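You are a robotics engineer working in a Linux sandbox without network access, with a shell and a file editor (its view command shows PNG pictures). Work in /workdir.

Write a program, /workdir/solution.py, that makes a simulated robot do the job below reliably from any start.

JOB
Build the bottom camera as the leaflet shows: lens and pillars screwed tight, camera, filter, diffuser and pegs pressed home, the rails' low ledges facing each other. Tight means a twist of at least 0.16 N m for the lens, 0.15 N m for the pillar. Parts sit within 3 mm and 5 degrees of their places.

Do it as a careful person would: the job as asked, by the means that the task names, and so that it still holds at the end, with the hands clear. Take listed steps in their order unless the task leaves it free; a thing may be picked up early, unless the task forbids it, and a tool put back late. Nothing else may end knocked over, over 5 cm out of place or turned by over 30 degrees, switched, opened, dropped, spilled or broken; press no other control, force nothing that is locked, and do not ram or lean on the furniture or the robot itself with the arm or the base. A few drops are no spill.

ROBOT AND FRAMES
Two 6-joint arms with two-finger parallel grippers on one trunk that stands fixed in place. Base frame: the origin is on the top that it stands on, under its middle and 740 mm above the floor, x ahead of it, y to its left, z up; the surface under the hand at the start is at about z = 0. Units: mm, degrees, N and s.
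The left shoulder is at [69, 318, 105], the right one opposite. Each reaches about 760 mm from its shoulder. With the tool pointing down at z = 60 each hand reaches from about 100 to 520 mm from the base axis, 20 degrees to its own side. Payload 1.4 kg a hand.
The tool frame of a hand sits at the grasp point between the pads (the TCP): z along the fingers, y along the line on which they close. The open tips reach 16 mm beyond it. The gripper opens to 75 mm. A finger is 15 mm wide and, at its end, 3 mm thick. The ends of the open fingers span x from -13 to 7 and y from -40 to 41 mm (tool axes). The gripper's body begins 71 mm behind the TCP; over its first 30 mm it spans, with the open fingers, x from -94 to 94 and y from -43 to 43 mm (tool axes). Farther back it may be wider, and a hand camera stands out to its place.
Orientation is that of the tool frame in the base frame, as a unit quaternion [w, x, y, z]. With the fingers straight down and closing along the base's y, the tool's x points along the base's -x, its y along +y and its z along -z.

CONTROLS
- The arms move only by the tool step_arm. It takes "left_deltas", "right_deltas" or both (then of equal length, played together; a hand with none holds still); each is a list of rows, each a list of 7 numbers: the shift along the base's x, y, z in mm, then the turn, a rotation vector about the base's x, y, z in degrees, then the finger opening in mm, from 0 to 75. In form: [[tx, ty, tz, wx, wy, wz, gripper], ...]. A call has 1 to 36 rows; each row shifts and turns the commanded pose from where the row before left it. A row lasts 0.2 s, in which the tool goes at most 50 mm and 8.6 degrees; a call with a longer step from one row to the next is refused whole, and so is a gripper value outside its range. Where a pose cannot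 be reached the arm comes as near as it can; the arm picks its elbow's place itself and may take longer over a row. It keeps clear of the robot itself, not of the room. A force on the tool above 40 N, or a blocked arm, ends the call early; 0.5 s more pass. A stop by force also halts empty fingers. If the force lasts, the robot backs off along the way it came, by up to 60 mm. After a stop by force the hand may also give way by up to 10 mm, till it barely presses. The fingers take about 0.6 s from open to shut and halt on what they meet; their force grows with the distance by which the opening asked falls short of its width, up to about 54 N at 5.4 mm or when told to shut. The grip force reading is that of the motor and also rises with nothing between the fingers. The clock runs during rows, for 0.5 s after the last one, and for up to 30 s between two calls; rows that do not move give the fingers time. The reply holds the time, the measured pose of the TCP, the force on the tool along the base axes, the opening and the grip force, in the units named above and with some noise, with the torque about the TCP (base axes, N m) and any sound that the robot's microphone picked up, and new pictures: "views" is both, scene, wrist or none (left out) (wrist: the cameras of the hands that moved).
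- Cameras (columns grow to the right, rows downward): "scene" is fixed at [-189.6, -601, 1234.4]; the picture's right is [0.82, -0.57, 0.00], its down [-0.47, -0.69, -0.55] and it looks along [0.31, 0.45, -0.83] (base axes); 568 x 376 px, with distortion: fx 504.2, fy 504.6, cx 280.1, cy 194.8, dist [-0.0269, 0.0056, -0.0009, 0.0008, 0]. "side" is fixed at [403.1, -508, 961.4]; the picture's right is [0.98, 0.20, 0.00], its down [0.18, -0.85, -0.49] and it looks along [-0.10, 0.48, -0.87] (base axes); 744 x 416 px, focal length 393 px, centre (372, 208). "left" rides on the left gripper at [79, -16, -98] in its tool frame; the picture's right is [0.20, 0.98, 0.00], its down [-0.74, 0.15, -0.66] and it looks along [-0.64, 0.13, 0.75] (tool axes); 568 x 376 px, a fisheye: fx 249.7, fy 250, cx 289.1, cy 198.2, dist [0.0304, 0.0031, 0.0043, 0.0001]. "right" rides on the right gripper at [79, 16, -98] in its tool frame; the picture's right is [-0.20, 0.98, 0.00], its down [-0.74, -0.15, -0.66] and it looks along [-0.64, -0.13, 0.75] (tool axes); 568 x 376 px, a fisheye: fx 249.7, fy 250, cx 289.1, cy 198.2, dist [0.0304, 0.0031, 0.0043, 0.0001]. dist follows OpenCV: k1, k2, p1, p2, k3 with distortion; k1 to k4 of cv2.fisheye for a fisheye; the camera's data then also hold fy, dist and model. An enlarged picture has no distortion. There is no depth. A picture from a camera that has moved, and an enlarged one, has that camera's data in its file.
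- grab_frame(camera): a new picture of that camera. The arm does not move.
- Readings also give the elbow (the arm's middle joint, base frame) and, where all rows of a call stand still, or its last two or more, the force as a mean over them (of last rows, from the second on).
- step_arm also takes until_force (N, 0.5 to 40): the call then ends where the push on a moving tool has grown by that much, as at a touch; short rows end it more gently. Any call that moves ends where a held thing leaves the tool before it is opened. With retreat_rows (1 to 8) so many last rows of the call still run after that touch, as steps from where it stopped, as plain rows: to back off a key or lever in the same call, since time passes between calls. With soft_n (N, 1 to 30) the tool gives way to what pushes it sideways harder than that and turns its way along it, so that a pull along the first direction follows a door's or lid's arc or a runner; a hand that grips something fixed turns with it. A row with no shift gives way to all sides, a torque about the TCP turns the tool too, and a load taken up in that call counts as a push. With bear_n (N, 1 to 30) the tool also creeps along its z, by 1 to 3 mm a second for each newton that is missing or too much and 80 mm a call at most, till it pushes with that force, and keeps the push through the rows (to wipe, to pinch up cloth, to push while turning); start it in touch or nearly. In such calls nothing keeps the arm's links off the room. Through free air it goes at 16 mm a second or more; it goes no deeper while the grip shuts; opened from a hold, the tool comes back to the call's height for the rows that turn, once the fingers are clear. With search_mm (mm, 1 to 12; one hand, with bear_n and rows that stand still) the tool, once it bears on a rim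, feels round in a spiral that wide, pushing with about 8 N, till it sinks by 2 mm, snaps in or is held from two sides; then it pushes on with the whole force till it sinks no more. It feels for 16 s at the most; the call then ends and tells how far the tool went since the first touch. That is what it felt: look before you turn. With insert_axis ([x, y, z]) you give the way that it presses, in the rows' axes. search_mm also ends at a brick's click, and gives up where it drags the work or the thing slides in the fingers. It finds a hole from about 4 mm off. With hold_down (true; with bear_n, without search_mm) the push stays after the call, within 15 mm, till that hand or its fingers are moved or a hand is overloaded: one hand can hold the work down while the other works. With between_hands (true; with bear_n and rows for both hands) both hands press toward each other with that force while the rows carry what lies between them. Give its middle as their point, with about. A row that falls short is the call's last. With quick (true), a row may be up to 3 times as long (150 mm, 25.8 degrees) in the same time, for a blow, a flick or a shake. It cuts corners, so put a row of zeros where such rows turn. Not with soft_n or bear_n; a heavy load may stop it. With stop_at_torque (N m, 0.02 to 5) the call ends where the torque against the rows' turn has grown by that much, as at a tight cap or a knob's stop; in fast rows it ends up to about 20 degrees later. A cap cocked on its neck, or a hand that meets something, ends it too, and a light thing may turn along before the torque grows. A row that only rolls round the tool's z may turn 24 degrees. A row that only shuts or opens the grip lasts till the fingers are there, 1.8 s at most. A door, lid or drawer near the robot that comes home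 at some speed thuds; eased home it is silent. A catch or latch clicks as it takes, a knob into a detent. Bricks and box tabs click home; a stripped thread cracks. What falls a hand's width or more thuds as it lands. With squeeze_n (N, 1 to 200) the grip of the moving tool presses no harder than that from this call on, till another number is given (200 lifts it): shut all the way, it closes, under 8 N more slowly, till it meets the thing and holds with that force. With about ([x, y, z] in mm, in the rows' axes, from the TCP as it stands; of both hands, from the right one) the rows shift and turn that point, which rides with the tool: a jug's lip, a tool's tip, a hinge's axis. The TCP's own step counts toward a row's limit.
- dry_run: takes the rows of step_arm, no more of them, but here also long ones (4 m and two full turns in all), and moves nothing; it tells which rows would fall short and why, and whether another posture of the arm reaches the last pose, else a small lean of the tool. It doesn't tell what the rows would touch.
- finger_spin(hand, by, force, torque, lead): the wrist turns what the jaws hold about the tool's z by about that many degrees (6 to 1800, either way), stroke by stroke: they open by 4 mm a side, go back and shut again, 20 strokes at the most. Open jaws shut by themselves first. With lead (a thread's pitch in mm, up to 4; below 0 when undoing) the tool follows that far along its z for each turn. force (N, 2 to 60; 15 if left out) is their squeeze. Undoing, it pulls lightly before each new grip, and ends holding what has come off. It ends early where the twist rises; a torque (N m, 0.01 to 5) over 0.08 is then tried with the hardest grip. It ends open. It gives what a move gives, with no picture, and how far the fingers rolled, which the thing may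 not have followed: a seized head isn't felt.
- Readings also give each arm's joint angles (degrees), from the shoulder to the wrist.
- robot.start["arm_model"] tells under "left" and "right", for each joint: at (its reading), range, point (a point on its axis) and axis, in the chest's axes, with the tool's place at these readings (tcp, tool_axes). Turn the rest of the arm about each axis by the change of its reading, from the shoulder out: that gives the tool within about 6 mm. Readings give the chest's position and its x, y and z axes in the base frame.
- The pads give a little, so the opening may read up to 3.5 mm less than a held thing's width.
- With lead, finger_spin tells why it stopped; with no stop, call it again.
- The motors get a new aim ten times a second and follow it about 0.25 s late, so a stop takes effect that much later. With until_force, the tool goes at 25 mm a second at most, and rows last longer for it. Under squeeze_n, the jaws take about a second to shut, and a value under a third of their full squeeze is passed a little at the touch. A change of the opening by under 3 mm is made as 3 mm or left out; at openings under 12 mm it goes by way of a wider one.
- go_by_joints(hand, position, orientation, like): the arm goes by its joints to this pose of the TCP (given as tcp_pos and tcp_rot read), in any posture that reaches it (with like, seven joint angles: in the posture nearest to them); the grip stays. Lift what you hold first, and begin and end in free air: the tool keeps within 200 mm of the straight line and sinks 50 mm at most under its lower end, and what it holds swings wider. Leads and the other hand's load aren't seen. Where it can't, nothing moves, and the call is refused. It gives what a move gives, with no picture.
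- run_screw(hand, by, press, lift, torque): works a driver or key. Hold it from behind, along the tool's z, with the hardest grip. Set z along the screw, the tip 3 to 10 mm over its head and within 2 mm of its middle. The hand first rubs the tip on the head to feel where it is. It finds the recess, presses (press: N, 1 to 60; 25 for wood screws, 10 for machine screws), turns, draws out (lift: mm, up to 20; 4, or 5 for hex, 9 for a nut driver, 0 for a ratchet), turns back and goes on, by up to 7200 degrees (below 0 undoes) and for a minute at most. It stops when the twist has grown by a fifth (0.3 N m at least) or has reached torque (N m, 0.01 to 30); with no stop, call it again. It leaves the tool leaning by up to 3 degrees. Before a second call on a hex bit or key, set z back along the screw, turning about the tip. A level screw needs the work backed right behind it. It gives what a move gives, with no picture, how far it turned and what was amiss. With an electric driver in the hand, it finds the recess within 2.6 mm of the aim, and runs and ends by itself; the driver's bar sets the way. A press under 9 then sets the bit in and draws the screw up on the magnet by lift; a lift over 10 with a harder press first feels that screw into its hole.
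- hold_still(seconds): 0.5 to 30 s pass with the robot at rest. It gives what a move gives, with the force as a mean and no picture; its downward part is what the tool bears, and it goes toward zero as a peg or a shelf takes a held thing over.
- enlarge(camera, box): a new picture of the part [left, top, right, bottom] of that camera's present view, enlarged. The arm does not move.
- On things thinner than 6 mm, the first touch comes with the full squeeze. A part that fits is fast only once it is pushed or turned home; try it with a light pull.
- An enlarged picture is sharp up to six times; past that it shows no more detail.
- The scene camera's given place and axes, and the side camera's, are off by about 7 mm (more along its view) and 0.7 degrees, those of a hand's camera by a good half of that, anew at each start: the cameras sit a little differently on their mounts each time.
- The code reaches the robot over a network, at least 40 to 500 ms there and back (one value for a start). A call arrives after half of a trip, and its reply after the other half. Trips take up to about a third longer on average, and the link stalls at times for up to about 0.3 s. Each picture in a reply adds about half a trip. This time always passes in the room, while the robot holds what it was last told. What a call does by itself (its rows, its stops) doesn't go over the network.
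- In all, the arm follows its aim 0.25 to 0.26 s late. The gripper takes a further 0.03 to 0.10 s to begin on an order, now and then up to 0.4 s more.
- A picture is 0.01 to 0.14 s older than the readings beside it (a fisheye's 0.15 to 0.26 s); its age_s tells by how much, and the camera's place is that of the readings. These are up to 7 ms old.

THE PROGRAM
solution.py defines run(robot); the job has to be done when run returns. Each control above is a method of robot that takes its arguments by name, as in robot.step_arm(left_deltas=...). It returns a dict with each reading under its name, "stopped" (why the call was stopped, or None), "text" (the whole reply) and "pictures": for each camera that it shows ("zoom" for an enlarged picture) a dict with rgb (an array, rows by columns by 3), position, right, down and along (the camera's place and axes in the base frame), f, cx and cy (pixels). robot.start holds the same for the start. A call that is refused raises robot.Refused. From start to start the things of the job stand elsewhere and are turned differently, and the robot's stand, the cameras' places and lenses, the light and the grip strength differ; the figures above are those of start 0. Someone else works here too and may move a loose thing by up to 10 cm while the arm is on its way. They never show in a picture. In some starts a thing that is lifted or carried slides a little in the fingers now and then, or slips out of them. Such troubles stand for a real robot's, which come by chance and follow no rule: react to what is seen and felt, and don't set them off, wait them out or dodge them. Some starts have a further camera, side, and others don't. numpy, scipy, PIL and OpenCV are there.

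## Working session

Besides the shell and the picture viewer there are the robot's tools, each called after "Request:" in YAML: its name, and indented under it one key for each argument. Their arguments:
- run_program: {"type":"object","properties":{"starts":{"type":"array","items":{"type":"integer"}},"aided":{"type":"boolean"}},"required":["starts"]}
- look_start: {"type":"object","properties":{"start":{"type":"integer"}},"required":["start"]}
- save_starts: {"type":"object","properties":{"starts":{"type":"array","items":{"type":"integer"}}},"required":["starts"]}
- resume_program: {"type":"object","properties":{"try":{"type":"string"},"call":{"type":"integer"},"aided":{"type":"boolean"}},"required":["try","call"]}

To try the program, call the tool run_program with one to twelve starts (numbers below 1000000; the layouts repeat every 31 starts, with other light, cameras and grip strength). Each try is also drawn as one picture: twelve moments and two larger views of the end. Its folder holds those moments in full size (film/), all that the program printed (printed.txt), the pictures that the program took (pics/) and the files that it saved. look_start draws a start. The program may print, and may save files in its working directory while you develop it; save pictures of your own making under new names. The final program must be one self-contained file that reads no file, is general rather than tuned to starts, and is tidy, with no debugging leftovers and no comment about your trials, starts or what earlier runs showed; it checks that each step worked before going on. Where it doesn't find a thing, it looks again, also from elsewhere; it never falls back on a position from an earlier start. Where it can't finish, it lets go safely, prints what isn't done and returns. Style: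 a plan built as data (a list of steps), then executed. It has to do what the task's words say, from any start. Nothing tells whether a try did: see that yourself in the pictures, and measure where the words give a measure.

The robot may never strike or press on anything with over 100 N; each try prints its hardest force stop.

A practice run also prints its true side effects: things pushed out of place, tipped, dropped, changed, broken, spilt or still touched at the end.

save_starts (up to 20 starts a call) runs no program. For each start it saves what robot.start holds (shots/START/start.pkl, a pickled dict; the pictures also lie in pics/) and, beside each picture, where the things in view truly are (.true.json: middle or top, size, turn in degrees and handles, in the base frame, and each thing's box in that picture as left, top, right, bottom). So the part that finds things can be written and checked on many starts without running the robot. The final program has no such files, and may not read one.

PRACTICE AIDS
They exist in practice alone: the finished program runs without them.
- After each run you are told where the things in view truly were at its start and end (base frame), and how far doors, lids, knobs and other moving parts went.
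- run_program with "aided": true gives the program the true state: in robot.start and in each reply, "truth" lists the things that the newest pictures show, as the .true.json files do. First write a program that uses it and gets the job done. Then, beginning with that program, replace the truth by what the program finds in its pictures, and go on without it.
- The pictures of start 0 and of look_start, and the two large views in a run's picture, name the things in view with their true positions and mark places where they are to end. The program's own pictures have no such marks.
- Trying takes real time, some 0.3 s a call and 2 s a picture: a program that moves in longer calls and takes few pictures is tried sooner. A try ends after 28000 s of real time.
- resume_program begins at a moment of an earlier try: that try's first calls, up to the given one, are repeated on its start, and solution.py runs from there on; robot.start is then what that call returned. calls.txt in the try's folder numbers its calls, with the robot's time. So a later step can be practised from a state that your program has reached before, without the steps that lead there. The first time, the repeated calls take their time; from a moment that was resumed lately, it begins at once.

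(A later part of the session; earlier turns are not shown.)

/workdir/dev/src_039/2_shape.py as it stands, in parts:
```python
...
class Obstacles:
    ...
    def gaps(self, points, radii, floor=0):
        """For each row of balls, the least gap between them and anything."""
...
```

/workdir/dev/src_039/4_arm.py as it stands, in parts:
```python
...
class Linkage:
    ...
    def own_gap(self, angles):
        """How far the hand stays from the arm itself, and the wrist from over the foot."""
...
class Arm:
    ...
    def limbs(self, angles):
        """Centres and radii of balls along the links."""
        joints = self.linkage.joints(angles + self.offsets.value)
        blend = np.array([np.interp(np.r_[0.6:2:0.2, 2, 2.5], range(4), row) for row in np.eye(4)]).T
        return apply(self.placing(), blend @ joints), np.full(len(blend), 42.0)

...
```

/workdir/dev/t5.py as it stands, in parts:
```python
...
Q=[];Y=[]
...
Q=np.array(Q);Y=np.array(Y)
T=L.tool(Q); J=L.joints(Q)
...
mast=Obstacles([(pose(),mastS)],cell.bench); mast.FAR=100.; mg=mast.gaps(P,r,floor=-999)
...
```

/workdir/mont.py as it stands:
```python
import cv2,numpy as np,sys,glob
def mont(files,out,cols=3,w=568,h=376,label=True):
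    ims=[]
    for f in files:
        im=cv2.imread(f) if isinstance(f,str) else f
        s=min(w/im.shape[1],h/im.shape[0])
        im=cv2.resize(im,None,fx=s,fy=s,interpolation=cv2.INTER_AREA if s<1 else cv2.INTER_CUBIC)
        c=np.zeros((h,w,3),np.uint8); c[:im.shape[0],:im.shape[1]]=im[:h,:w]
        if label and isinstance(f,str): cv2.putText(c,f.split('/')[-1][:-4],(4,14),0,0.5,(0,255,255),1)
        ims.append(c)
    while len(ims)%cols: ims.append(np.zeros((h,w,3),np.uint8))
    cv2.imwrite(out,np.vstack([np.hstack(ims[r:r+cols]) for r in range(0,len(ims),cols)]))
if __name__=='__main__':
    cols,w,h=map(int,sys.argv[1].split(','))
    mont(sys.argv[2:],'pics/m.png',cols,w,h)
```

View /workdir/start0/pics/000_scene.png

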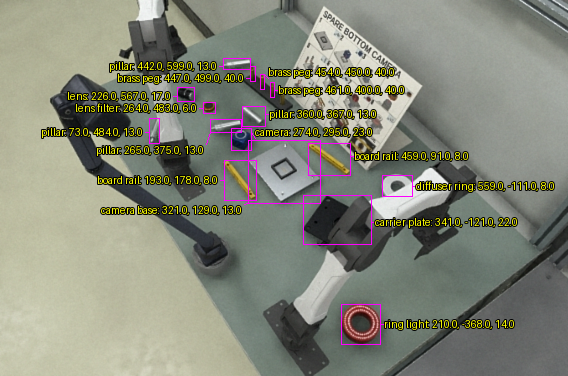

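```bash
cd /workdir/dev; cat t5.py | head -60; grep -E "^(13[89]|14[01]|16[89]|170|19[23]) " ../runs/039_start10/texts.txt | cut -c1-330; grep -E "^(43[6-9]|44[0-3]) " ../runs/039_start13/texts.txt | cut -c1-330
```

```text
from t2 import *
d=pickle.load(open('/workdir/shots/1/start.pkl','rb')); R=FR(); R.start=d; cell=Cell(R); a=cell.arms[0]; L=a.linkage
Q=[];Y=[]
for s in range(4):
    out,q0=pickle.load(open(f'/workdir/runs/034_start{s}/dry.pkl','rb'))
    for q,t in out:
        way=np.linspace(q0,q,9)
        if 'every row' in t: Q+=[way[7],way[8]]; Y+=[0,0]
        elif "robot's body" in t:
            m=re.search(r'\(row (\d+): the arm would meet.*?short by ([\d.]+) mm',t)
            if not m: continue
            k=int(m[1]); Q+=[way[k-1],way[k]]; Y+=[0,1]
Q=np.array(Q);Y=np.array(Y)
T=L.tool(Q); J=L.joints(Q)
cam=apply(a.camera_place.value,np.array([(-8,0,-11),(8,0,-11)]))
B=np.vstack([Fingers.BODY,np.c_[cam,(18,18)],Fingers(40).balls()])
P=apply(T,B[:,:3]); r=B[:,3]
def seg(P,A,Bb):
    u=Bb-A; t=(((P-A[:,None])*u[:,None]).sum(-1)/(u*u).sum(-1)[:,None]).clip(0,1); return norm(P-A[:,None]-t[...,None]*u[:,None],axis=-1)
up=(seg(P,J[:,0],J[:,1])-r).min(1)
def cyl(c,R_,H): return (np.maximum(norm(P[...,:2]-c[:2],axis=-1)-R_,P[...,2]-H)-r).min(1)
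col=cyl(L.foot,60,150)
mastS=Shape().solid((-55,-55,0),(55,55,130),True).solid((-200,-40,130),(35,40,900))
mast=Obstacles([(pose(),mastS)],cell.bench); mast.FAR=100.; mg=mast.gaps(P,r,floor=-999)
fore=(seg(P[:,18:],J[:,1],J[:,2])-r[18:]).min(1)

def sc(x,y,lab,xl,yl,name):
    im=np.full((460,560,3),255,np.uint8); U=lambda a,b:(int(40+(a-xl[0])/(xl[1]-xl[0])*510),int(430-(b-yl[0])/(yl[1]-yl[0])*420))
    for g in np.linspace(*xl,11): cv2.line(im,U(g,yl[0]),U(g,yl[1]),(225,225,225)); cv2.putText(im,'%.0f'%g,(U(g,0)[0]-10,448),0,.4,(0,0,0))
    for g in np.linspace(*yl,11): cv2.line(im,U(xl[0],g),U(xl[1],g),(225,225,225)); cv2.putText(im,'%.0f'%g,(2,U(0,g)[1]),0,.4,(0,0,0))
    for a_,b_,l in zip(x,y,lab): cv2.circle(im,U(a_,b_),2,(0,0,255) if l else (255,0,0),-1)
    cv2.putText(im,name,(60,25),0,.6,(0,120,0),2); return im
if __name__=='__main__':
    k=mg>70; i1=sc(up[k],col[k],Y[k],(0,150),(-30,120),'upper / col')
    k=(up>70)&(col>50); i2=sc(mg[k],T[k,2,3],Y[k],(-20,100),(0,300),'mast / z')
    i=(norm(P[...,:2],axis=-1)-r).argmin(1); X=P[np.arange(len(P)),i]; D=norm(X[:,:2],axis=1)-r[i]; k&=D<150
    cv2.imwrite('/workdir/pics/self.png',np.vstack([np.hstack([i1,i2]),np.hstack([sc(D[k],X[k,2],Y[k],(-20,150),(0,400),'D / z'),sc(X[k,0],X[k,1],Y[k],(-200,200),(-200,200),'xy')])]))
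138 step_arm {'right_deltas': (8, [0.6, -0.7, 6.4, 0.8, -0.3, -0.3])} [] ('r', [79.9, 45.1, 0.0, 61.1, 48.3, 125.8, 54.3], [-0.5, 8.1, 0.6], [-0.06, -0.04, -0.05], 46.6)
139 enlarge {'camera': 'right'} []
140 step_arm {'right_deltas': (11, [12.6, 5.1, -25.1, -0.1, 0.1, 0.1])} ["right hand out of reach, approached as far as the arm can: row 6 (row 6: the arm would meet the robot's body; short by 5.0 mm and 1.0 degrees)"] ('r', [79.9, 49.5, 0.0, 54.5, 52.2, 128.8, 55.5], [-1.6, -8.9, -1.3], [0.04, 0.06, 0.03], 46.6)
141 go_by_joints {'hand': 'left', 'position': [207.89999999999998, 556.9, 182.30000000000004], 'orientation': [0.290964068156237, -0.4729415953192445, 0.8138994896191648, 0.17097888541139716]} [] ('l', [-60.0, -19.8, 0.0, 113.1, 46.4, 90.5, 0.4], [-0.3, 2.4, 2.7], [0.04, -0.03, -0.01], 40.0)
168 step_arm {'right_deltas': (8, [0.5, 0.6, 7.6, 0.9, -0.3, 0.4])} [] ('r', [78.5, 31.9, 0.0, 87.9, 20.6, 122.0, 55.7], [-0.1, 6.0, 0.2], [-0.03, 0.01, -0.1], 46.6)
169 enlarge {'camera': 'right'} []
170 step_arm {'right_deltas': (11, [12.3, 8.3, -24.1, 0.0, 0.1, -0.2])} ["right hand out of reach, approached as far as the arm can: row 4 (row 4: the arm would meet the robot's body; short by 4.0 mm and 1.0 degrees)"] ('r', [78.8, 34.5, 0.0, 84.7, 22.0, 124.1, 56.2], [-0.9, -6.4, -0.7], [0.01, 0.03, 0.08], 46.6)
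192 enlarge {'camera': 'right'} []
193 step_arm {'right_deltas': (11, [11.7, 9.0, -22.9, 0.1, -0.0, 0.0])} ["right hand out of reach, approached as far as the arm can: row 5 (row 5: the arm would meet the robot's body; short by 5.0 mm and 1.0 degrees)"] ('r', [78.7, 34.3, 0.0, 85.1, 21.4, 124.3, 56.0], [0.2, -6.1, -0.8], [0.04, 0.05, 0.09], 46.6)
436 step_arm {'right_deltas': (8, [8.0, 3.6, -11.9, 1.2, -1.1, 0.8])} [] ('r', [22.6, -22.5, 0.0, 133.8, 49.6, 89.2, -2.4], [2.0, 1.6, 1.7], [-0.06, 0.04, -0.05], 56.6)
437 enlarge {'camera': 'right'} []
438 step_arm {'right_deltas': (11, [6.9, 3.5, -30.3, -0.0, -0.0, 0.1])} [] ('r', [23.1, -18.7, 0.0, 138.6, 41.0, 89.5, -2.1], [1.8, 2.3, 0.5], [-0.07, 0.04, -0.06], 56.6)
439 enlarge {'camera': 'right'} []
440 step_arm {'right_deltas': (3, [0.0, 0.0, 0.0, -0.0, 0.0, 0.0]), 'squeeze_n': 200} [] ('r', [23.0, -18.7, 0.0, 138.6, 41.0, 89.4, -2.3], [0.9, 2.5, 1.6], [-0.27, -0.12, -0.13], 43.7)
441 step_arm {'right_deltas': (8, [-22.1, -9.8, -15.7, -2.5, 5.5, 0.1])} ["right hand out of reach, approached as far as the arm can: row 6 (row 6: the arm would meet the robot's body; short by 4.0 mm and 1.0 degrees)"] ('r', [22.9, -19.0, 0.0, 139.0, 40.8, 89.4, -2.3], [2.1, 1.4, 9.6], [-0.12, 0.37, -0.03], 43.7)
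```

```bash
cd /workdir/dev; cat > t18.py <<'E'
from t5 import *
og=L.own_gap(Q); c,r_=a.limbs(Q); lg=mast.gaps(c,r_,floor=-999)
k=(Y==1)&(og>8)
print(len(Y),Y.sum(),k.sum(), 'across',(Q[:,0]<-60).sum(),(Y[Q[:,0]<-60]).sum())
for i in np.flatnonzero(k)[np.argsort(-np.minimum(mg,lg)[k])][:40]: print(Q[i].round(),'og',og[i].round(),'hand-mast',mg[i].round(),'limb-mast',lg[i].round(),T[i,:3,3].round(),J[i,1:].round().tolist())
print(np.sort(np.minimum(mg,lg)[(Y==0)])[:40].round())
E
python t18.py 2>&1 | cut -c1-220; grep -n "dry_run" *.py ../runs/034_start0/*.py 2>/dev/null | head -3; ls ../runs/034_start0
```

```text
5576 995 395 across 2402 564
[ -74.   75. -143.   11.   59.   77.] og 10.0 hand-mast 100.0 limb-mast 41.0 [238. 274.  67.] [[85.0, 213.0, 359.0], [110.0, 123.0, 125.0], [93.0, 183.0, 85.0]]
[-107.  131. -142.   47.  -15.   53.] og 19.0 hand-mast 15.0 limb-mast 93.0 [-9. 96. 41.] [[103.0, 445.0, 306.0], [33.0, 208.0, 255.0], [21.0, 167.0, 194.0]]
[-71.  62. -82.  12. -28. -79.] og 97.0 hand-mast 5.0 limb-mast 45.0 [ 60. -62.  52.] [[107.0, 163.0, 337.0], [183.0, -61.0, 249.0], [180.0, -50.0, 175.0]]
[-112.  112. -110.   11.    9.   75.] og 37.0 hand-mast 3.0 limb-mast 48.0 [ 42.  73. 131.] [[89.0, 372.0, 350.0], [-5.0, 138.0, 359.0], [-11.0, 122.0, 288.0]]
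[-79.  55. -85.  -9.   2.  28.] og 63.0 hand-mast -0.0 limb-mast 25.0 [127. 100.  33.] [[94.0, 133.0, 322.0], [137.0, -81.0, 197.0], [128.0, -36.0, 139.0]]
[-106.  102. -119.   17.    0.   69.] og 35.0 hand-mast -0.0 limb-mast 21.0 [ 48. 106.  50.] [[70.0, 335.0, 363.0], [4.0, 103.0, 291.0], [4.0, 102.0, 217.0]]
[ -75.  134. -150.   54.  -27.  -90.] og 14.0 hand-mast -6.0 limb-mast 100.0 [ 1. 76. 63.] [[18.0, 459.0, 294.0], [80.0, 224.0, 224.0], [91.0, 181.0, 165.0]]
[-107.   91. -120.    7.   39.  -89.] og 12.0 hand-mast 9.0 limb-mast -7.0 [ 84. 138.  32.] [[55.0, 285.0, 369.0], [-10.0, 75.0, 245.0], [-2.0, 102.0, 176.0]]
[ -80.  101. -121.   38.   -6.  -36.] og 50.0 hand-mast -8.0 limb-mast 19.0 [58. 53. 39.] [[55.0, 328.0, 364.0], [96.0, 95.0, 275.0], [99.0, 74.0, 205.0]]
[-102.  109. -112.   14.  -13.   88.] og 41.0 hand-mast -9.0 limb-mast 27.0 [ 19.  69. 101.] [[73.0, 363.0, 355.0], [22.0, 117.0, 342.0], [19.0, 102.0, 270.0]]
[-78.  54. -84.  -7.  -2.  43.] og 74.0 hand-mast -9.0 limb-mast 28.0 [130.  88.  17.] [[96.0, 128.0, 318.0], [141.0, -85.0, 190.0], [132.0, -41.0, 131.0]]
[-82.  68. -83.  16.  -6. -12.] og 94.0 hand-mast -10.0 limb-mast 14.0 [ 81. -26.  48.] [[77.0, 184.0, 351.0], [112.0, -57.0, 288.0], [113.0, -60.0, 214.0]]
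[-103.   96. -113.   12.  -14.   58.] og 42.0 hand-mast -10.0 limb-mast -9.0 [ 12. 113.  55.] [[62.0, 309.0, 367.0], [8.0, 73.0, 297.0], [9.0, 78.0, 223.0]]
[ -84.   78. -104.   10.    4.  -47.] og 57.0 hand-mast -10.0 limb-mast 7.0 [61. 93. 27.] [[69.0, 224.0, 363.0], [94.0, -1.0, 251.0], [91.0, 20.0, 180.0]]
[-105.   95. -114.    5.   38.   79.] og 46.0 hand-mast 3.0 limb-mast -10.0 [146.  90. 112.] [[60.0, 302.0, 368.0], [1.0, 72.0, 284.0], [5.0, 90.0, 212.0]]
[-105.   86. -123.   17.   30.   76.] og 12.0 hand-mast 2.0 limb-mast -11.0 [133. 114.  36.] [[50.0, 265.0, 368.0], [-3.0, 71.0, 217.0], [4.0, 95.0, 148.0]]
[ -88.  104. -119.   20.    0.  -79.] og 42.0 hand-mast -11.0 limb-mast 15.0 [25. 86. 57.] [[59.0, 344.0, 361.0], [67.0, 100.0, 297.0], [67.0, 94.0, 224.0]]
[-120.  107. -140.   44.   54.   63.] og 30.0 hand-mast -12.0 limb-mast 65.0 [115.  80.  81.] [[89.0, 351.0, 357.0], [-17.0, 167.0, 221.0], [-25.0, 154.0, 148.0]]
[ -71.   99. -136.   81.  -36.   26.] og 50.0 hand-mast -12.0 limb-mast 48.0 [ 78. -14.  29.] [[53.0, 322.0, 365.0], [117.0, 131.0, 214.0], [133.0, 82.0, 161.0]]
[-100.  102. -110.   12.    0.   79.] og 46.0 hand-mast -12.0 limb-mast 5.0 [67. 76. 87.] [[66.0, 335.0, 363.0], [24.0, 89.0, 327.0], [23.0, 85.0, 253.0]]
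[-82.  75. -89.  16.  -1. -88.] og 85.0 hand-mast -13.0 limb-mast 16.0 [ 61. -39.  56.] [[72.0, 212.0, 360.0], [107.0, -30.0, 296.0], [107.0, -31.0, 222.0]]
[-79.  47. -64.  -0. -27.   1.] og 97.0 hand-mast -13.0 limb-mast 21.0 [ 47. -40.  23.] [[97.0, 103.0, 298.0], [142.0, -133.0, 222.0], [138.0, -111.0, 151.0]]
[ -89.   73. -120.   15.   41.   53.] og 22.0 hand-mast -6.0 limb-mast -13.0 [199. 153.  36.] [[62.0, 202.0, 357.0], [66.0, 32.0, 171.0], [65.0, 72.0, 108.0]]
[ -76.   75. -102.   11.   -8.  -48.] og 70.0 hand-mast -13.0 limb-mast 35.0 [58. 75. 27.] [[81.0, 212.0, 359.0], [133.0, -5.0, 243.0], [128.0, 15.0, 172.0]]
[-110.   99. -121.   25.   -1.   39.] og 45.0 hand-mast -15.0 limb-mast 17.0 [ 19. 113.  30.] [[68.0, 321.0, 365.0], [-12.0, 101.0, 272.0], [-14.0, 98.0, 198.0]]
[-80.  52. -77.  14. -32. -66.] og 105.0 hand-mast -15.0 limb-mast 24.0 [  4. -72.  22.] [[93.0, 121.0, 314.0], [134.0, -104.0, 208.0], [131.0, -90.0, 136.0]]
[-102.  102. -114.   12.    0.   63.] og 42.0 hand-mast -15.0 limb-mast 11.0 [ 60. 102.  73.] [[67.0, 336.0, 363.0], [17.0, 94.0, 313.0], [17.0, 93.0, 239.0]]
[ -82.   89. -116.   22.   -4.  -63.] og 54.0 hand-mast -15.0 limb-mast 16.0 [38. 83. 22.] [[63.0, 278.0, 369.0], [93.0, 54.0, 257.0], [93.0, 59.0, 183.0]]
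[-101.   99. -103.    3.   -1.   96.] og 50.0 hand-mast -16.0 limb-mast -9.0 [ 57.  63. 109.] [[64.0, 320.0, 366.0], [16.0, 73.0, 350.0], [16.0, 74.0, 276.0]]
[-103.  101. -115.   13.   -1.   50.] og 31.0 hand-mast -16.0 limb-mast 9.0 [ 49. 116.  63.] [[67.0, 329.0, 364.0], [11.0, 91.0, 304.0], [12.0, 92.0, 230.0]]
[ -76.  100. -130.   64.  -39.   94.] og 51.0 hand-mast -17.0 limb-mast 31.0 [ 69. -29.  46.] [[54.0, 324.0, 365.0], [107.0, 113.0, 238.0], [117.0, 73.0, 176.0]]
[ -89.  100. -114.   14.    0.  -94.] og 47.0 hand-mast -17.0 limb-mast -2.0 [20. 77. 63.] [[60.0, 325.0, 365.0], [63.0, 80.0, 303.0], [63.0, 80.0, 229.0]]
[-110.  103. -118.   19.   -2.   16.] og 12.0 hand-mast -17.0 limb-mast 25.0 [  5. 131.  54.] [[74.0, 339.0, 362.0], [-10.0, 110.0, 297.0], [-12.0, 105.0, 224.0]]
[ -84.   94. -104.   17.   -1.  -50.] og 60.0 hand-mast -17.0 limb-mast 11.0 [53. 43. 83.] [[60.0, 297.0, 368.0], [88.0, 50.0, 325.0], [89.0, 41.0, 251.0]]
[ -68.   79. -109.   19.  -28. -114.] og 64.0 hand-mast -17.0 limb-mast 59.0 [58. 11. 36.] [[86.0, 236.0, 364.0], [170.0, 34.0, 239.0], [164.0, 47.0, 166.0]]
[ -79.   89. -116.   18.  -20.   -6.] og 19.0 hand-mast -18.0 limb-mast 23.0 [ 33. 118.  37.] [[65.0, 276.0, 369.0], [109.0, 54.0, 256.0], [107.0, 65.0, 183.0]]
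[-89.  66. -91.  -4.  14.   1.] og 49.0 hand-mast -18.0 limb-mast -15.0 [103.  96.  54.] [[61.0, 173.0, 346.0], [63.0, -55.0, 239.0], [63.0, -20.0, 174.0]]
[-104.   96. -107.    7.   37.   27.] og 51.0 hand-mast -19.0 limb-mast -13.0 [125.  90. 127.] [[62.0, 309.0, 367.0], [1.0, 69.0, 320.0], [2.0, 73.0, 246.0]]
[ -83.   80. -100.   14.   -2.   21.] og 67.0 hand-mast -20.0 limb-mast 11.0 [100.  69.  42.] [[68.0, 233.0, 365.0], [97.0, -1.0, 276.0], [96.0, 8.0, 202.0]]
[ -87.   93. -107.   17.    0.  -48.] og 58.0 hand-mast -20.0 limb-mast -4.0 [40. 67. 65.] [[60.0, 294.0, 369.0], [73.0, 50.0, 306.0], [74.0, 47.0, 232.0]]
[-79. -73. -73. -72. -71. -71. -70. -69. -69. -66. -66. -64. -63. -62. -62. -58. -58. -57. -57. -55. -55. -55. -55. -54. -54. -53. -53. -52. -52. -52. -51. -51. -51. -51. -51. -50. -49. -48. -48.
 -48.]
../runs/034_start0/solution.py:18:        try: t=robot.dry_run(**{a.side+'_deltas':rows})['text']
calls.txt
dry.pkl
film
film.png
log.txt
pics
printed.txt
solution.py
texts.txt
```

```bash
cd /workdir; awk '/STEP 10 /,0' runs/039_start0/log.txt | grep -E "STEP|TROUBLE|ROUTE|TEXT|RENEW|REL" | cut -c1-170 | awk 'NR<=48'
```

```text
[1012 2503] STEP 10 peg cpu 641 MB 114
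[1012 2503] ROUTE peg [('left', 3, array([353.,  63.,  91.,   1.,  -0., -91.]))] 2.2
[1036 2556]    REL hover [-0.17  0.37 12.04  0.01 -0.1  -0.06] peg [346, 66, 138] yaw -120 tilt 2 z [104, 172]
[1039 2560]    REL down [ 0.68  0.83  5.4  -0.13 -0.81  0.04] peg [346, 66, 131] yaw -120 tilt 3 z [97, 165]
[1042 2567]    TEXT step_arm heard: snap
[1047 2575]    REL END [ 0.36  0.37 -0.53  0.35 -0.46 60.  ] peg [347, 65, 125] yaw -120 tilt 2 z [91, 159]
[1047 2575] STEP 11 peg cpu 655 MB 114
[1047 2575] ROUTE peg [('left', 3, array([297.,  64.,  91.,   1.,  -0., -91.]))] 2.8
[1072 2624]    REL hover [-0.73  0.13 14.75 -0.11  0.19 -0.21] peg [347, 65, 125] yaw -120 tilt 2 z [91, 159]
[1075 2628]    REL down [ 0.06  0.08  5.86  0.04 -0.59  0.15] peg [347, 65, 125] yaw -120 tilt 2 z [91, 159]
[1078 2635]    TEXT step_arm heard: snap
[1083 2642]    REL END [ 0.6  -0.04 -1.06 -0.39 -1.02 15.  ] peg [347, 65, 125] yaw -120 tilt 2 z [91, 159]
[1083 2642] STEP 12 peg cpu 671 MB 114
[1083 2642] ROUTE peg [('left', 3, array([298., 192.,  91.,   1.,  -0., -91.]))] 2.3
[1104 2686]    REL hover [ 0.15  0.22 13.58  0.03 -0.04  0.3 ] peg [292, 193, 138] yaw -135 tilt 2 z [105, 172]
[1107 2692]    REL down [-0.86 -0.05  5.87 -0.22  0.29  0.17] peg [292, 194, 130] yaw -136 tilt 2 z [97, 164]
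[1109 2698]    TEXT step_arm heard: snap
[1114 2705]    REL END [-0.62 -0.37  0.8  -0.28 -0.78 30.  ] peg [292, 194, 125] yaw -136 tilt 1 z [91, 159]
[1114 2705] STEP 13 peg cpu 689 MB 114
[1114 2705] ROUTE peg [('left', 3, array([354., 191.,  92.,   1.,  -0., -91.]))] 2.6
[1135 2744]    REL hover [ 0.16  0.21 12.86 -0.08  0.27 -0.21] peg [347, 193, 139] yaw -107 tilt 3 z [105, 172]
[1138 2749]    REL down [ 0.44  0.4   5.81  0.08 -0.79  0.11] peg [347, 194, 132] yaw -107 tilt 4 z [98, 166]
[1141 2756]    TEXT step_arm heard: snap
[1146 2763]    REL END [-0.07  0.54 -1.    0.28 -0.82 60.  ] peg [347, 194, 125] yaw -107 tilt 3 z [91, 159]
[1146 2763] STEP 14 rail cpu 701 MB 114
[1146 2763] ROUTE rail [('left', 13, array([353., 127., 149.,   0.,  -0., -91.]))] 7.7
[1173 2819]    REL hover [ 0.19  0.25 15.3   0.14 -0.21  0.17] rail [349, 128, 173] yaw -90 tilt 1 z [164, 182]
[1176 2824]    REL down [ 3.27  2.    9.25  1.84 -0.73  0.11] rail [350, 125, 167] yaw -90 tilt 2 z [158, 175]
[1193 2856]    REL hover [ 0.97  1.27 15.55  0.19 -0.12  0.08] rail [350, 127, 172] yaw -90 tilt 1 z [163, 181]
[1196 2862]    REL down [ 1.96  2.19  9.03  2.04 -0.29 -0.15] rail [350, 126, 166] yaw -90 tilt 2 z [157, 175]
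[1211 2890]    REL hover [ 2.99  0.09 15.45  0.18  0.11 -0.01] rail [348, 125, 172] yaw -90 tilt 1 z [163, 181]
[1214 2896]    REL down [ 5.21  1.04  9.84  1.43 -0.59  0.35] rail [349, 123, 166] yaw -89 tilt 1 z [158, 175]
[1223 2913]    REL hover [-2.15 -0.21 15.39  0.07  0.19  0.  ] rail [348, 130, 171] yaw -90 tilt 1 z [162, 180]
[1226 2918]    REL down [ 2.63  1.01  8.54  1.33 -1.34  0.01] rail [349, 126, 165] yaw -90 tilt 1 z [155, 175]
[1229 2925]    REL hover [ 0.19 -2.09 14.58 -0.02  0.35  0.12] rail [346, 128, 171] yaw -90 tilt 1 z [162, 180]
[1232 2930]    REL down [ 1.36 -0.79 10.21  1.82 -0.55  0.13] rail [347, 126, 167] yaw -90 tilt 1 z [158, 175]
[1247 2958]    REL hover [ 0.34  3.47 15.58  0.05  0.16  0.27] rail [352, 128, 172] yaw -90 tilt 1 z [163, 181]
[1250 2964]    REL down [ 2.53  4.56  9.87  1.93 -0.41 -0.04] rail [352, 126, 166] yaw -90 tilt 1 z [158, 175]
[1253 2970]    REL hover [ 2.32 -1.74 15.85  0.04  0.03  0.15] rail [347, 126, 172] yaw -90 tilt 1 z [163, 181]
[1256 2976]    REL down [3.2  0.37 9.46 1.91 0.14 0.12] rail [348, 125, 166] yaw -90 tilt 1 z [157, 174]
[1267 2996]    REL hover [ 2.91  3.23 15.41  0.29 -0.07  0.11] rail [352, 125, 171] yaw -90 tilt 1 z [163, 180]
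[1270 3002]    REL down [ 4.03  3.36 10.16  1.58 -0.36  0.18] rail [351, 124, 166] yaw -90 tilt 1 z [158, 175]
[1287 3033]    REL hover [-2.23  2.55 15.49 -0.08 -0.07 -0.09] rail [351, 131, 171] yaw -90 tilt 1 z [163, 180]
[1290 3039]    REL down [ 2.57  1.95  7.86  0.62 -1.9   0.04] rail [350, 126, 164] yaw -90 tilt 2 z [154, 175]
[1293 3045]    REL hover [-2.87 -1.97 15.7   0.32  0.32  0.25] rail [346, 131, 171] yaw -90 tilt 1 z [162, 181]
[1296 3051]    REL down [ 0.84  0.62 10.79  1.42 -1.2  -0.11] rail [348, 125, 168] yaw -90 tilt 1 z [158, 177]
[1307 3071]    REL hover [ 5.81 -0.03 15.49  0.11  0.03  0.17] rail [348, 122, 171] yaw -90 tilt 1 z [162, 180]
[1310 3077]    REL down [ 7.02  3.04  9.96  1.06 -0.42  0.17] rail [351, 119, 166] yaw -90 tilt 0 z [158, 175]
```

```bash
cd /workdir; grep -E "^\[(115[0-9]|116[0-9]|117[0-9]) " runs/039_start0/log.txt | cut -c1-170 | tail -50; ls runs/039_start0/ov | awk -F. '$1>=1146 && $1<=1200' | tr '\n' ' '; python mont.py 3,520,520 runs/039_start0/ov/{1146,1173,1176,1196,1226,1290}.jpg
```

```text
[1163 2800]      obs rail OK  q0.74 v0.6 s0 [ 0.11  0.06  0.13 -0.13 -0.29 -0.05] 0.09s
[1163 2800]      obs plate OK  q0.76 v0.4 s1 [ 0.07 -0.05  0.05 -0.24 -0.08  0.03] 0.09s
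[1163 2800]      obs diffuser BAD q0.57 v0.6 s2 [ 0.34 -0.19  0.43 -0.08  0.04  0.  ] 0.08s
[1163 2800]      obs ring light OK  q0.94 v0.2 s5 [ 0.49 -0.18  0.98  0.04  0.19 -0.  ] 0.07s
[1163 2800]      obs rail OK  q0.84 v1.0 s4 [-0.36  0.67 -0.33  0.11 -0.15  0.21] 0.06s
[1163 2800]       miss [-0.64 -2.21  6.02 -0.56  0.16  0.05] sag [0. 0. 0. 0. 0. 0.]
[1165 2804]      obs rail OK  q0.77 v0.6 s0 [ 0.07  0.03  0.19 -0.05 -0.24  0.03] 0.08s
[1165 2804]      obs plate OK  q0.72 v0.4 s15 [-1.13 -1.48 -0.18 -0.57 -0.08 -0.33] 0.09s
[1165 2804]      obs diffuser OK  q0.60 v0.6 s3 [ 0.16 -0.44  0.5  -0.18 -0.08  0.01] 0.09s
[1165 2804]      obs ring light OK  q0.95 v0.1 s0 [-0.06  0.07 -0.05  0.02  0.15  0.  ] 0.07s
[1165 2804]      obs rail OK  q0.82 v1.0 s3 [-0.43 -0.32  0.04 -0.01 -0.22 -0.26] 0.06s
[1165 2804]       miss [ 3.76 -1.62 -3.18 -0.22 -0.28  0.23] sag [ 0.02  0.45  0.37 -0.74  0.32 -0.05]
[1167 2808]      obs rail OK  q0.76 v0.6 s0 [ 0.09  0.03  0.12 -0.02 -0.24 -0.04] 0.08s
[1167 2808]      obs plate OK  q0.71 v0.4 s1 [ 0.22 -0.1  -0.27 -0.17 -0.15 -0.2 ] 0.09s
[1167 2808]      obs diffuser BAD q0.57 v0.6 s1 [ 0.21 -0.1   0.54 -0.13  0.04  0.01] 0.08s
[1167 2808]      obs ring light OK  q0.97 v0.2 s1 [ 0.21 -0.07  0.4   0.03  0.15  0.  ] 0.07s
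[1167 2808]      obs rail OK  q0.77 v1.0 s1 [-0.13  0.31  0.25  0.05 -0.27 -0.03] 0.05s
[1167 2808]       miss [ 0.7  -1.39  0.34 -0.19 -0.24  0.21] sag [ 0.01  0.41  0.52 -0.88  0.38 -0.01]
[1169 2812]      obs rail OK  q0.73 v0.6 s0 [ 0.07  0.07  0.08 -0.02 -0.2  -0.03] 0.08s
[1169 2812]      obs plate OK  q0.71 v0.4 s2 [-0.21 -0.3  -0.12 -0.24 -0.25 -0.24] 0.09s
[1169 2812]      obs diffuser BAD q0.57 v0.6 s1 [ 0.22 -0.16  0.48 -0.14 -0.02  0.01] 0.08s
[1169 2812]      obs ring light OK  q1.00 v0.2 s1 [ 0.23 -0.11  0.42  0.04  0.14  0.  ] 0.07s
[1169 2812]      obs rail OK  q0.78 v1.0 s1 [-0.17 -0.04  0.29  0.02 -0.25 -0.1 ] 0.06s
[1169 2812]       miss [ 1.08 -1.94  0.76 -0.14 -0.57 -0.04] sag [ 0.04  0.36  0.61 -1.07  0.44 -0.08]
[1171 2815]      obs rail OK  q0.75 v0.6 s0 [ 0.08  0.05  0.09 -0.02 -0.17 -0.04] 0.09s
[1171 2815]      obs plate OK  q0.70 v0.4 s1 [ 0.2  -0.14  0.07 -0.22 -0.17 -0.21] 0.11s
[1171 2815]      obs diffuser BAD q0.57 v0.6 s2 [ 0.3  -0.16  0.72 -0.16  0.02  0.01] 0.08s
[1171 2815]      obs ring light OK  q1.00 v0.2 s2 [ 0.26 -0.13  0.49  0.07  0.21  0.01] 0.08s
[1171 2815]      obs rail OK  q0.87 v1.0 s1 [-0.13  0.19  0.36  0.05 -0.25 -0.01] 0.06s
[1171 2815]       miss [ 1.51 -1.97  1.35 -0.06 -0.25  0.08] sag [ 0.08  0.45  0.45 -1.05  0.44 -0.03]
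[1173 2819]      obs rail OK  q0.73 v0.6 s0 [ 0.03 -0.01  0.13  0.   -0.16 -0.01] 0.07s
[1173 2819]      obs plate OK  q0.69 v0.4 s1 [-0.15 -0.2  -0.17 -0.2  -0.16 -0.2 ] 0.08s
[1173 2819]      obs diffuser BAD q0.53 v0.6 s1 [ 0.17 -0.08  0.48 -0.11  0.06  0.01] 0.08s
[1173 2819]      obs ring light OK  q0.97 v0.2 s1 [ 0.18 -0.09  0.36  0.03  0.14  0.  ] 0.07s
[1173 2819]      obs rail OK  q0.85 v1.0 s1 [-0.17  0.15  0.46  0.02 -0.27 -0.06] 0.06s
[1173 2819]       miss [ 0.14 -0.24  0.3  -0.22 -0.13  0.17] sag [-0.03  0.41  0.61 -1.08  0.58 -0.1 ]
[1173 2819]    REL hover [ 0.19  0.25 15.3   0.14 -0.21  0.17] rail [349, 128, 173] yaw -90 tilt 1 z [164, 182]
[1176 2824]      obs rail OK  q0.72 v0.6 s0 [ 0.08  0.03  0.2   0.11 -0.32  0.01] 0.07s
[1176 2824]      obs plate OK  q0.69 v0.4 s12 [ 0.69  1.8  -1.07  0.4  -0.03 -0.08] 0.09s
[1176 2824]      obs diffuser BAD q0.58 v0.6 s2 [ 0.21  0.22  0.12 -0.12 -0.01  0.  ] 0.08s
[1176 2824]      obs ring light OK  q0.97 v0.2 s1 [ 0.23 -0.03  0.39  0.01  0.13  0.  ] 0.07s
[1176 2824]      obs rail OK  q0.72 v1.0 s9 [-0.29  1.18 -1.12  0.34 -0.05  0.28] 0.06s
[1176 2824]    REL down [ 3.27  2.    9.25  1.84 -0.73  0.11] rail [350, 125, 167] yaw -90 tilt 2 z [158, 175]
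[1177 2828]       miss [ 1.4  -0.96 -2.49 -0.25 -1.29  0.19] sag [-0.03  0.41  0.61 -1.08  0.58 -0.1 ]
[1179 2831]      obs rail OK  q0.77 v0.6 s0 [ 0.07  0.03  0.08 -0.01 -0.24 -0.03] 0.07s
[1179 2831]      obs plate OK  q0.70 v0.4 s13 [-0.49 -1.91  0.78 -0.68 -0.04 -0.28] 0.08s
[1179 2831]      obs diffuser BAD q0.58 v0.6 s3 [ 0.23 -0.27  1.04 -0.16  0.07  0.01] 0.08s
[1179 2831]      obs ring light OK  q1.00 v0.2 s1 [ 0.17 -0.12  0.38  0.07  0.23  0.01] 0.08s
[1179 2831]      obs rail OK  q0.84 v1.0 s2 [ 0.02 -0.35  1.06 -0.11 -0.36 -0.16] 0.06s
[1179 2831]       miss [ 0.55 -0.96  0.51  0.53 -0.11  0.27] sag [ 0.13  0.35  0.58 -1.05  0.5   0.13]
1146.jpg 1149.jpg 1151.jpg 1153.jpg 1155.jpg 1157.jpg 1160.jpg 1162.jpg 1163.jpg 1165.jpg 1167.jpg 1169.jpg 1171.jpg 1173.jpg 1176.jpg 1179.jpg 1181.jpg 1183.jpg 1185.jpg 1187.jpg 1189.jpg 1191.jpg 1193.jpg 1196.jpg 1199.jpg 
```

View /workdir/pics/m.png

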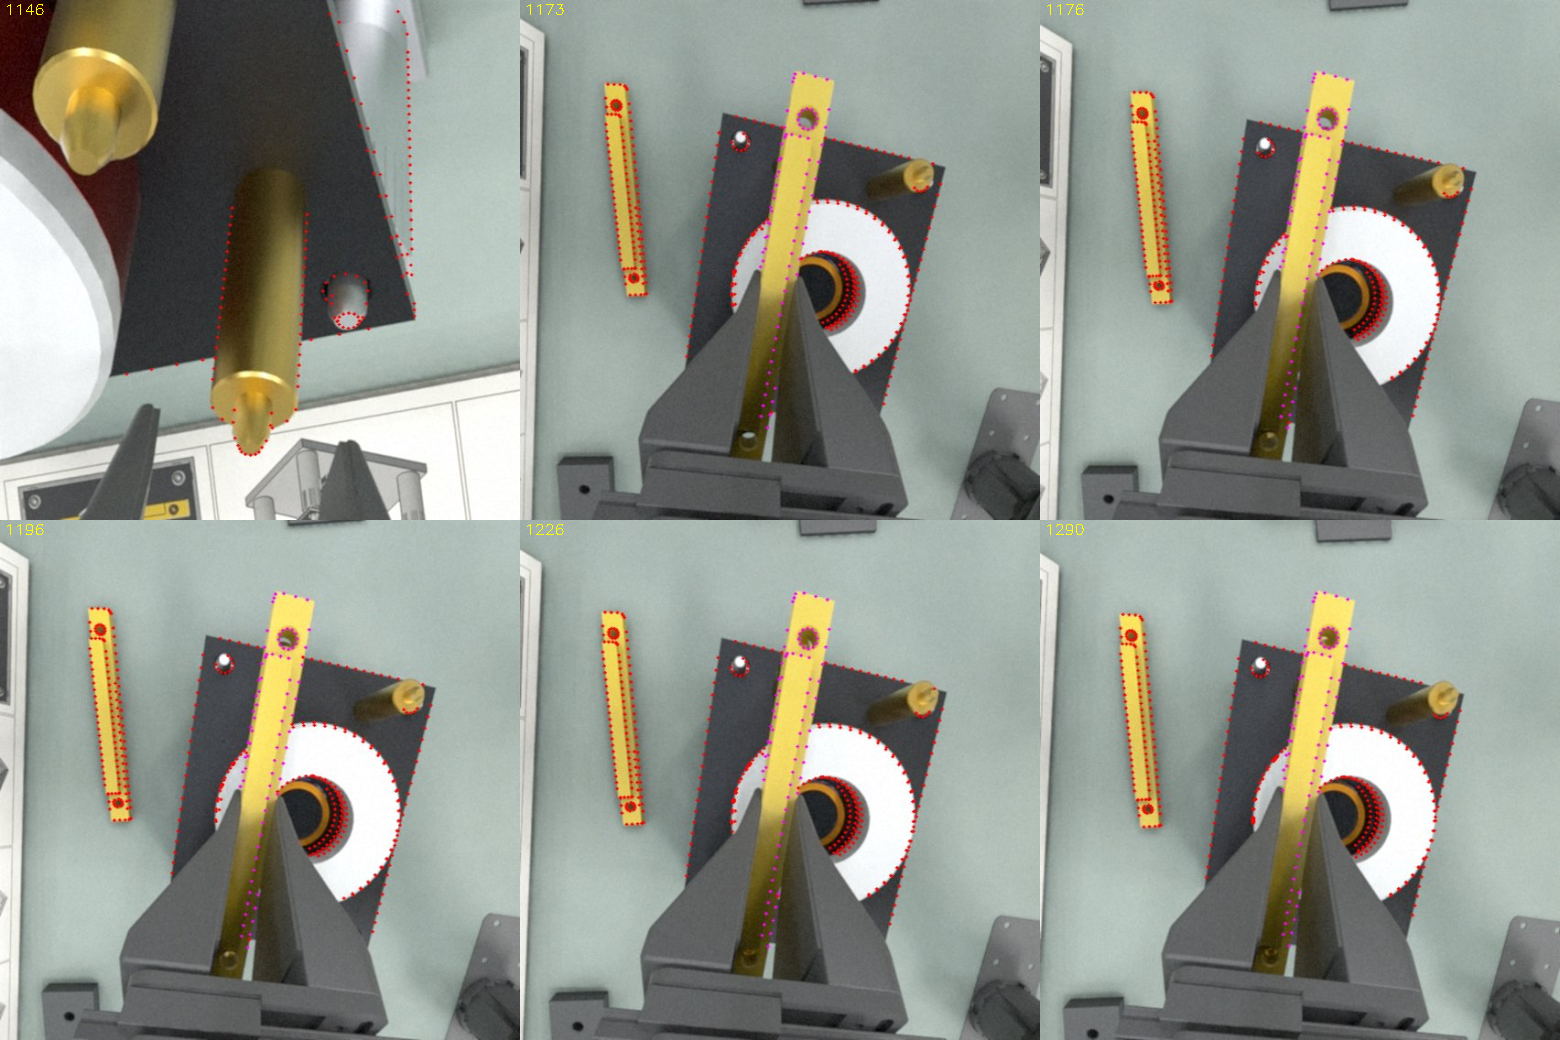

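```bash
cd /workdir; awk '/STEP 14 /,0' runs/039_start0/log.txt | grep -E "TROUBLE|ROUTE|TEXT" | cut -c1-150; for s in 10 12 15 37; do echo == $s; awk '/STEP 10 /,0' runs/039_start$s/log.txt | grep -E "REL (END|down)|ROUTE|TROUB" | cut -c1-140; done; cat runs/039_start0/printed.txt | tail -5; ls runs/039_start0
```

```text
[1146 2763] ROUTE rail [('left', 13, array([353., 127., 149.,   0.,  -0., -91.]))] 7.7
[1327 3110] TROUBLE the rail doesn't go into its seat
[1331 3115] ROUTE rail [('left', 13, array([354., 127., 149.,   0.,  -0., -91.]))] 6.5
[1512 3445] TROUBLE the rail doesn't go into its seat
[1516 3449] ROUTE rail [('left', 13, array([354., 126., 149.,   0.,  -0., -91.]))] 7.8
== 10
[914 2593] ROUTE peg [('right', 5, array([ 348., -334.,   92.,   -1.,   -0.,  -87.]))] 3.8
[940 2645]    REL down [-0.18 -0.36  5.3  -0.42 -0.02 -0.09] peg [352, -328, 131] yaw -102 tilt 3 z [97, 165]
[948 2662]    REL END [  0.3    0.33  -0.72  -0.16  -0.16 120.  ] peg [353, -328, 125] yaw -102 tilt 2 z [91, 159]
[948 2662] ROUTE peg [('right', 5, array([ 292., -337.,   92.,   -1.,   -0.,  -87.]))] 3.5
[977 2733]    REL down [-0.4   0.04  6.1   0.   -0.48  0.23] peg [296, -331, 131] yaw -162 tilt 3 z [97, 165]
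[985 2751]    REL END [ 0.09  0.21 -0.12  0.13 -0.56 75.  ] peg [297, -331, 125] yaw -161 tilt 2 z [91, 159]
[985 2751] ROUTE peg [('right', 1, array([ 286., -209.,   91.,   -1.,   -0.,  -87.]))] 2.7
[1011 2806]    REL down [ 0.07 -0.07  5.94  0.04  0.18 -0.07] peg [297, -331, 125] yaw -161 tilt 2 z [91, 159]
[1020 2822]    REL END [  0.05  -0.15   0.24  -0.49   0.08 105.  ] peg [297, -331, 125] yaw -161 tilt 2 z [91, 159]
[1020 2822] ROUTE peg [('right', 3, array([ 342., -206.,   91.,   -1.,   -0.,  -87.]))] 2.2
[1044 2873]    REL down [ 0.45  0.76  4.89  0.04 -1.16  0.29] peg [346, -201, 131] yaw -102 tilt 3 z [97, 165]
[1052 2890]    REL END [ -0.03   0.45  -0.54   0.95  -0.52 120.  ] peg [346, -201, 125] yaw -102 tilt 2 z [91, 159]
[1052 2890] ROUTE rail [('right', 8, array([ 345., -270.,  149.,   -0.,   -0.,  -87.]))] 10.3
[1079 2951]    REL down [-0.24 -1.29  0.35  0.36 -0.36 -0.05] rail [349, -264, 158] yaw -87 tilt 5 z [149, 166]
[1082 2959]    REL END [ 0.25 -1.25  0.23  1.44 -0.15 -0.13] rail [349, -264, 157] yaw -87 tilt 2 z [149, 166]
[1082 2959] ROUTE rail [('right', 0, array([ 290., -273.,  150.,   -0.,    0.,   93.]))] 14.8
[1105 3018]    REL down [ 1.98 -0.95  2.08 -0.9  -0.11  0.07] rail [295, -266, 158] yaw 93 tilt 11 z [149, 168]
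[1108 3025]    REL END [ 0.3   1.87  0.95 -1.17  0.35  0.16] rail [293, -267, 157] yaw 93 tilt 1 z [149, 166]
== 12
[1029 2748] ROUTE peg [('left', 3, array([249., -24.,  91.,   1.,   0.,  -5.]))] 2.6
[1053 2807]    REL down [ 0.17 -0.26  5.25  0.01  0.25 -0.3 ] peg [255, -28, 132] yaw -155 tilt 2 z [98, 165]
[1061 2823]    REL END [  0.47  -0.44  -0.59  -0.35   0.09 -75.  ] peg [256, -29, 125] yaw -155 tilt 0 z [91, 158]
[1061 2823] ROUTE peg [('left', 3, array([245., -80.,  91.,   0.,   0.,  -5.]))] 2.1
[1085 2877]    REL down [ 0.17 -0.09  5.38 -0.03  0.29  0.04] peg [250, -84, 132] yaw -140 tilt 2 z [98, 165]
[1093 2893]    REL END [  0.21  -0.31  -0.79  -0.01   0.26 -75.  ] peg [250, -84, 125] yaw -139 tilt 1 z [91, 158]
[1093 2893] ROUTE peg [('left', 3, array([117., -69.,  91.,   0.,   0.,  -5.]))] 2.7
[1129 2970]    REL down [ 1.01  0.06  5.59 -0.05  0.71  0.  ] peg [123, -72, 132] yaw 175 tilt 1 z [98, 166]
[1136 2983]    REL END [  -0.31   -0.38   -0.81   -0.35    0.46 -120.  ] peg [123, -73, 125] yaw 176 tilt 0 z [91, 158]
[1136 2983] ROUTE peg [('left', 3, array([122., -13.,  91.,   0.,   0.,  -5.]))] 2.8
[1167 3050]    REL down [-0.06 -0.21  5.26 -0.08  0.6   0.06] peg [123, -73, 125] yaw 175 tilt 0 z [91, 158]
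[1174 3063]    REL END [   0.05    0.16    0.17    0.4     1.09 -105.  ] peg [123, -73, 125] yaw 175 tilt 0 z [91, 158]
[1174 3063] ROUTE rail [('right', 7, array([185., -19., 149.,   0.,  -0.,  -5.]))] 8.9
[1206 3140]    REL down [-0.02 -0.03  0.74  0.1  -0.13  0.03] rail [192, -24, 158] yaw -6 tilt 5 z [149, 166]
[1209 3146]    REL END [ 0.49 -0.06  0.82  0.45 -0.54 -0.22] rail [192, -23, 157] yaw -5 tilt 0 z [149, 165]
[1209 3146] ROUTE rail [('left', 2, array([181., -74., 149.,  -0.,  -0., 175.]))] 11.7
[1246 3233]    REL down [ 2.93  0.08  0.88 -0.22 -0.08 -0.31] rail [187, -78, 159] yaw 174 tilt 5 z [149, 168]
[1249 3239]    REL END [-1.13  0.91 -1.36  0.77 -0.12 -0.35] rail [187, -79, 157] yaw 174 tilt 0 z [149, 165]
== 15
[1005 2514] ROUTE peg [('left', 3, array([385., 110.,  92.,  -0.,  -0., -78.]))] 2.1
[1036 2578]    REL down [ 0.95  0.11  5.9  -0.02 -0.49 -0.02] peg [375, 118, 132] yaw -120 tilt 2 z [98, 165]
[1044 2592]    REL END [ 0.32  0.43 -0.55  0.2  -0.12 60.  ] peg [375, 118, 125] yaw -120 tilt 1 z [91, 159]
[1044 2592] ROUTE peg [('left', 3, array([330.,  98.,  92.,  -0.,  -1., -78.]))] 2.3
[1074 2650]    REL down [ 0.68  0.09  5.18  0.51 -0.15 -0.12] peg [376, 118, 125] yaw -120 tilt 1 z [91, 158]
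[1082 2664]    REL END [ 0.44  0.42 -0.54  0.17 -0.23 15.  ] peg [376, 118, 125] yaw -120 tilt 1 z [91, 158]
[1082 2664] ROUTE peg [('left', 3, array([303., 223.,  91.,  -0.,  -1., -78.]))] 2.2
[1110 2720]    REL down [-0.84 -0.21  6.67  0.03 -0.01 -0.1 ] peg [290, 229, 131] yaw -136 tilt 2 z [97, 165]
[1118 2735]    REL END [-0.47 -0.38  0.67 -0.17  0.06 30.  ] peg [291, 229, 125] yaw -136 tilt 1 z [91, 159]
[1118 2735] ROUTE peg [('left', 3, array([358., 235.,  91.,  -0.,  -1., -78.]))] 2.7
[1142 2778]    REL down [ 0.17  0.29  6.43 -0.01  0.95  0.06] peg [346, 242, 131] yaw -106 tilt 0 z [97, 165]
[1150 2792]    REL END [-0.29 -0.14  0.39 -0.78  1.18 60.  ] peg [346, 242, 125] yaw -106 tilt 1 z [91, 158]
[1150 2792] ROUTE rail [('left', 3, array([371., 173., 150.,  -0.,  -1., -78.]))] 8.2
[1174 2836]    REL down [-0.37 -1.17  8.38  1.24  0.63  0.07] rail [359, 180, 166] yaw -76 tilt 2 z [158, 175]
[1184 2855]    REL down [-0.96 -1.93  8.24  1.5   0.77  0.06] rail [358, 181, 166] yaw -76 tilt 2 z [158, 174]
[1192 2871]    REL down [-2.91 -1.29  8.63  1.47  0.28  0.24] rail [358, 183, 167] yaw -76 tilt 2 z [158, 175]
[1198 2884]    REL down [ 1.44 -0.11  6.91  1.04  0.33  0.21] rail [360, 178, 167] yaw -76 tilt 1 z [158, 175]
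[1210 2905]    REL down [-0.43  0.96  0.33  0.03  0.29  0.19] rail [361, 181, 158] yaw -76 tilt 1 z [149, 167]
[1213 2911]    REL END [ 0.01  0.89  0.04  0.47  0.23 -0.06] rail [361, 180, 157] yaw -76 tilt 0 z [149, 165]
[1213 2911] ROUTE rail [('left', 3, array([250., 436.,   0.,   0.,   0., 131.])), ('left', 12, array([316., 161., 149.,  -1.,   0., 102.]))]
[1259 3007]    REL down [-0.26  0.16  0.64 -0.01 -0.27  0.03] rail [306, 167, 158] yaw 104 tilt 1 z [149, 166]
[1262 3013]    REL END [ 0.06 -0.12  0.57 -0.26 -0.26  0.18] rail [307, 167, 157] yaw 104 tilt 0 z [149, 166]
== 37
[1072 2682] ROUTE peg [('right', 3, array([ 384., -347.,   90.,   -0.,    0., -105.]))] 2.3
[1098 2737]    REL down [-0.11 -0.08  5.62 -0.13 -0.14 -0.06] peg [375, -351, 131] yaw -136 tilt 2 z [97, 165]
[1106 2751]    REL END [  0.16   0.06  -0.44   0.06   0.11 120.  ] peg [375, -351, 125] yaw -135 tilt 1 z [91, 159]
[1106 2751] ROUTE peg [('right', 5, array([ 330., -332.,   90.,   -0.,    0., -105.]))] 3.4
[1131 2808]    REL down [-1.22  0.12  5.61 -0.24  0.96 -0.17] peg [322, -335, 130] yaw -152 tilt 1 z [96, 163]
[1137 2818]    REL END [  0.65  -0.75   0.6   -1.16   0.2  120.  ] peg [322, -335, 125] yaw -151 tilt 0 z [91, 158]
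[1137 2818] ROUTE peg [('right', 3, array([ 364., -209.,   91.,    0.,    0., -105.]))] 3.0
[1165 2872]    REL down [ 0.39  0.01  5.52  0.02 -0.05 -0.05] peg [322, -335, 125] yaw -151 tilt 0 z [91, 158]
[1173 2887]    REL END [ -0.04   0.42  -0.68   0.02   0.79 165.  ] peg [322, -335, 125] yaw -151 tilt 0 z [91, 158]
[1173 2887] ROUTE peg [('right', 3, array([ 418., -224.,   91.,    0.,    0., -105.]))] 2.2
[1199 2935]    REL down [ 0.26 -0.16  5.47  0.06  0.57 -0.12] peg [410, -228, 131] yaw -152 tilt 1 z [98, 165]
[1207 2950]    REL END [  0.15   0.03  -0.39  -0.75   0.58 120.  ] peg [411, -228, 125] yaw -152 tilt 0 z [91, 158]
[1207 2950] ROUTE rail [('right', 10, array([ 401., -286.,  149.,    0.,    0., -105.]))] 11.4
[1239 3011]    REL down [ 0.45 -0.17  0.8   0.01 -0.08 -0.11] rail [393, -289, 158] yaw -106 tilt 5 z [149, 167]
[1242 3017]    REL END [ 0.44  0.02  0.01  0.33 -0.28 -0.01] rail [393, -290, 157] yaw -106 tilt 0 z [149, 165]
[1242 3017] ROUTE rail [('left', 15, array([227., -39.,   0.,   0.,   0., 137.])), ('right', 9, array([ 347., -271.,  149.,    0.,   -0.,   
[1289 3130]    REL down [ 2.04  0.56  0.71 -0.03 -0.31  0.31] rail [339, -272, 158] yaw 75 tilt 6 z [149, 167]
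[1292 3135]    REL END [ 1.79  0.29  0.13  0.13 -0.28  0.13] rail [340, -272, 157] yaw 75 tilt 0 z [149, 166]
camera: the camera is not where it was
rail: the rail doesn't go into its seat
rail: the rail doesn't go into its seat
c0.pkl
c1.pkl
c10.pkl
c11.pkl
c12.pkl
c13.pkl
c14.pkl
c2.pkl
c3.pkl
c4.pkl
c5.pkl
c6.pkl
c7.pkl
c8.pkl
c9.pkl
calls.txt
film
film.png
log.txt
ov
pics
printed.txt
solution.py
texts.txt
```

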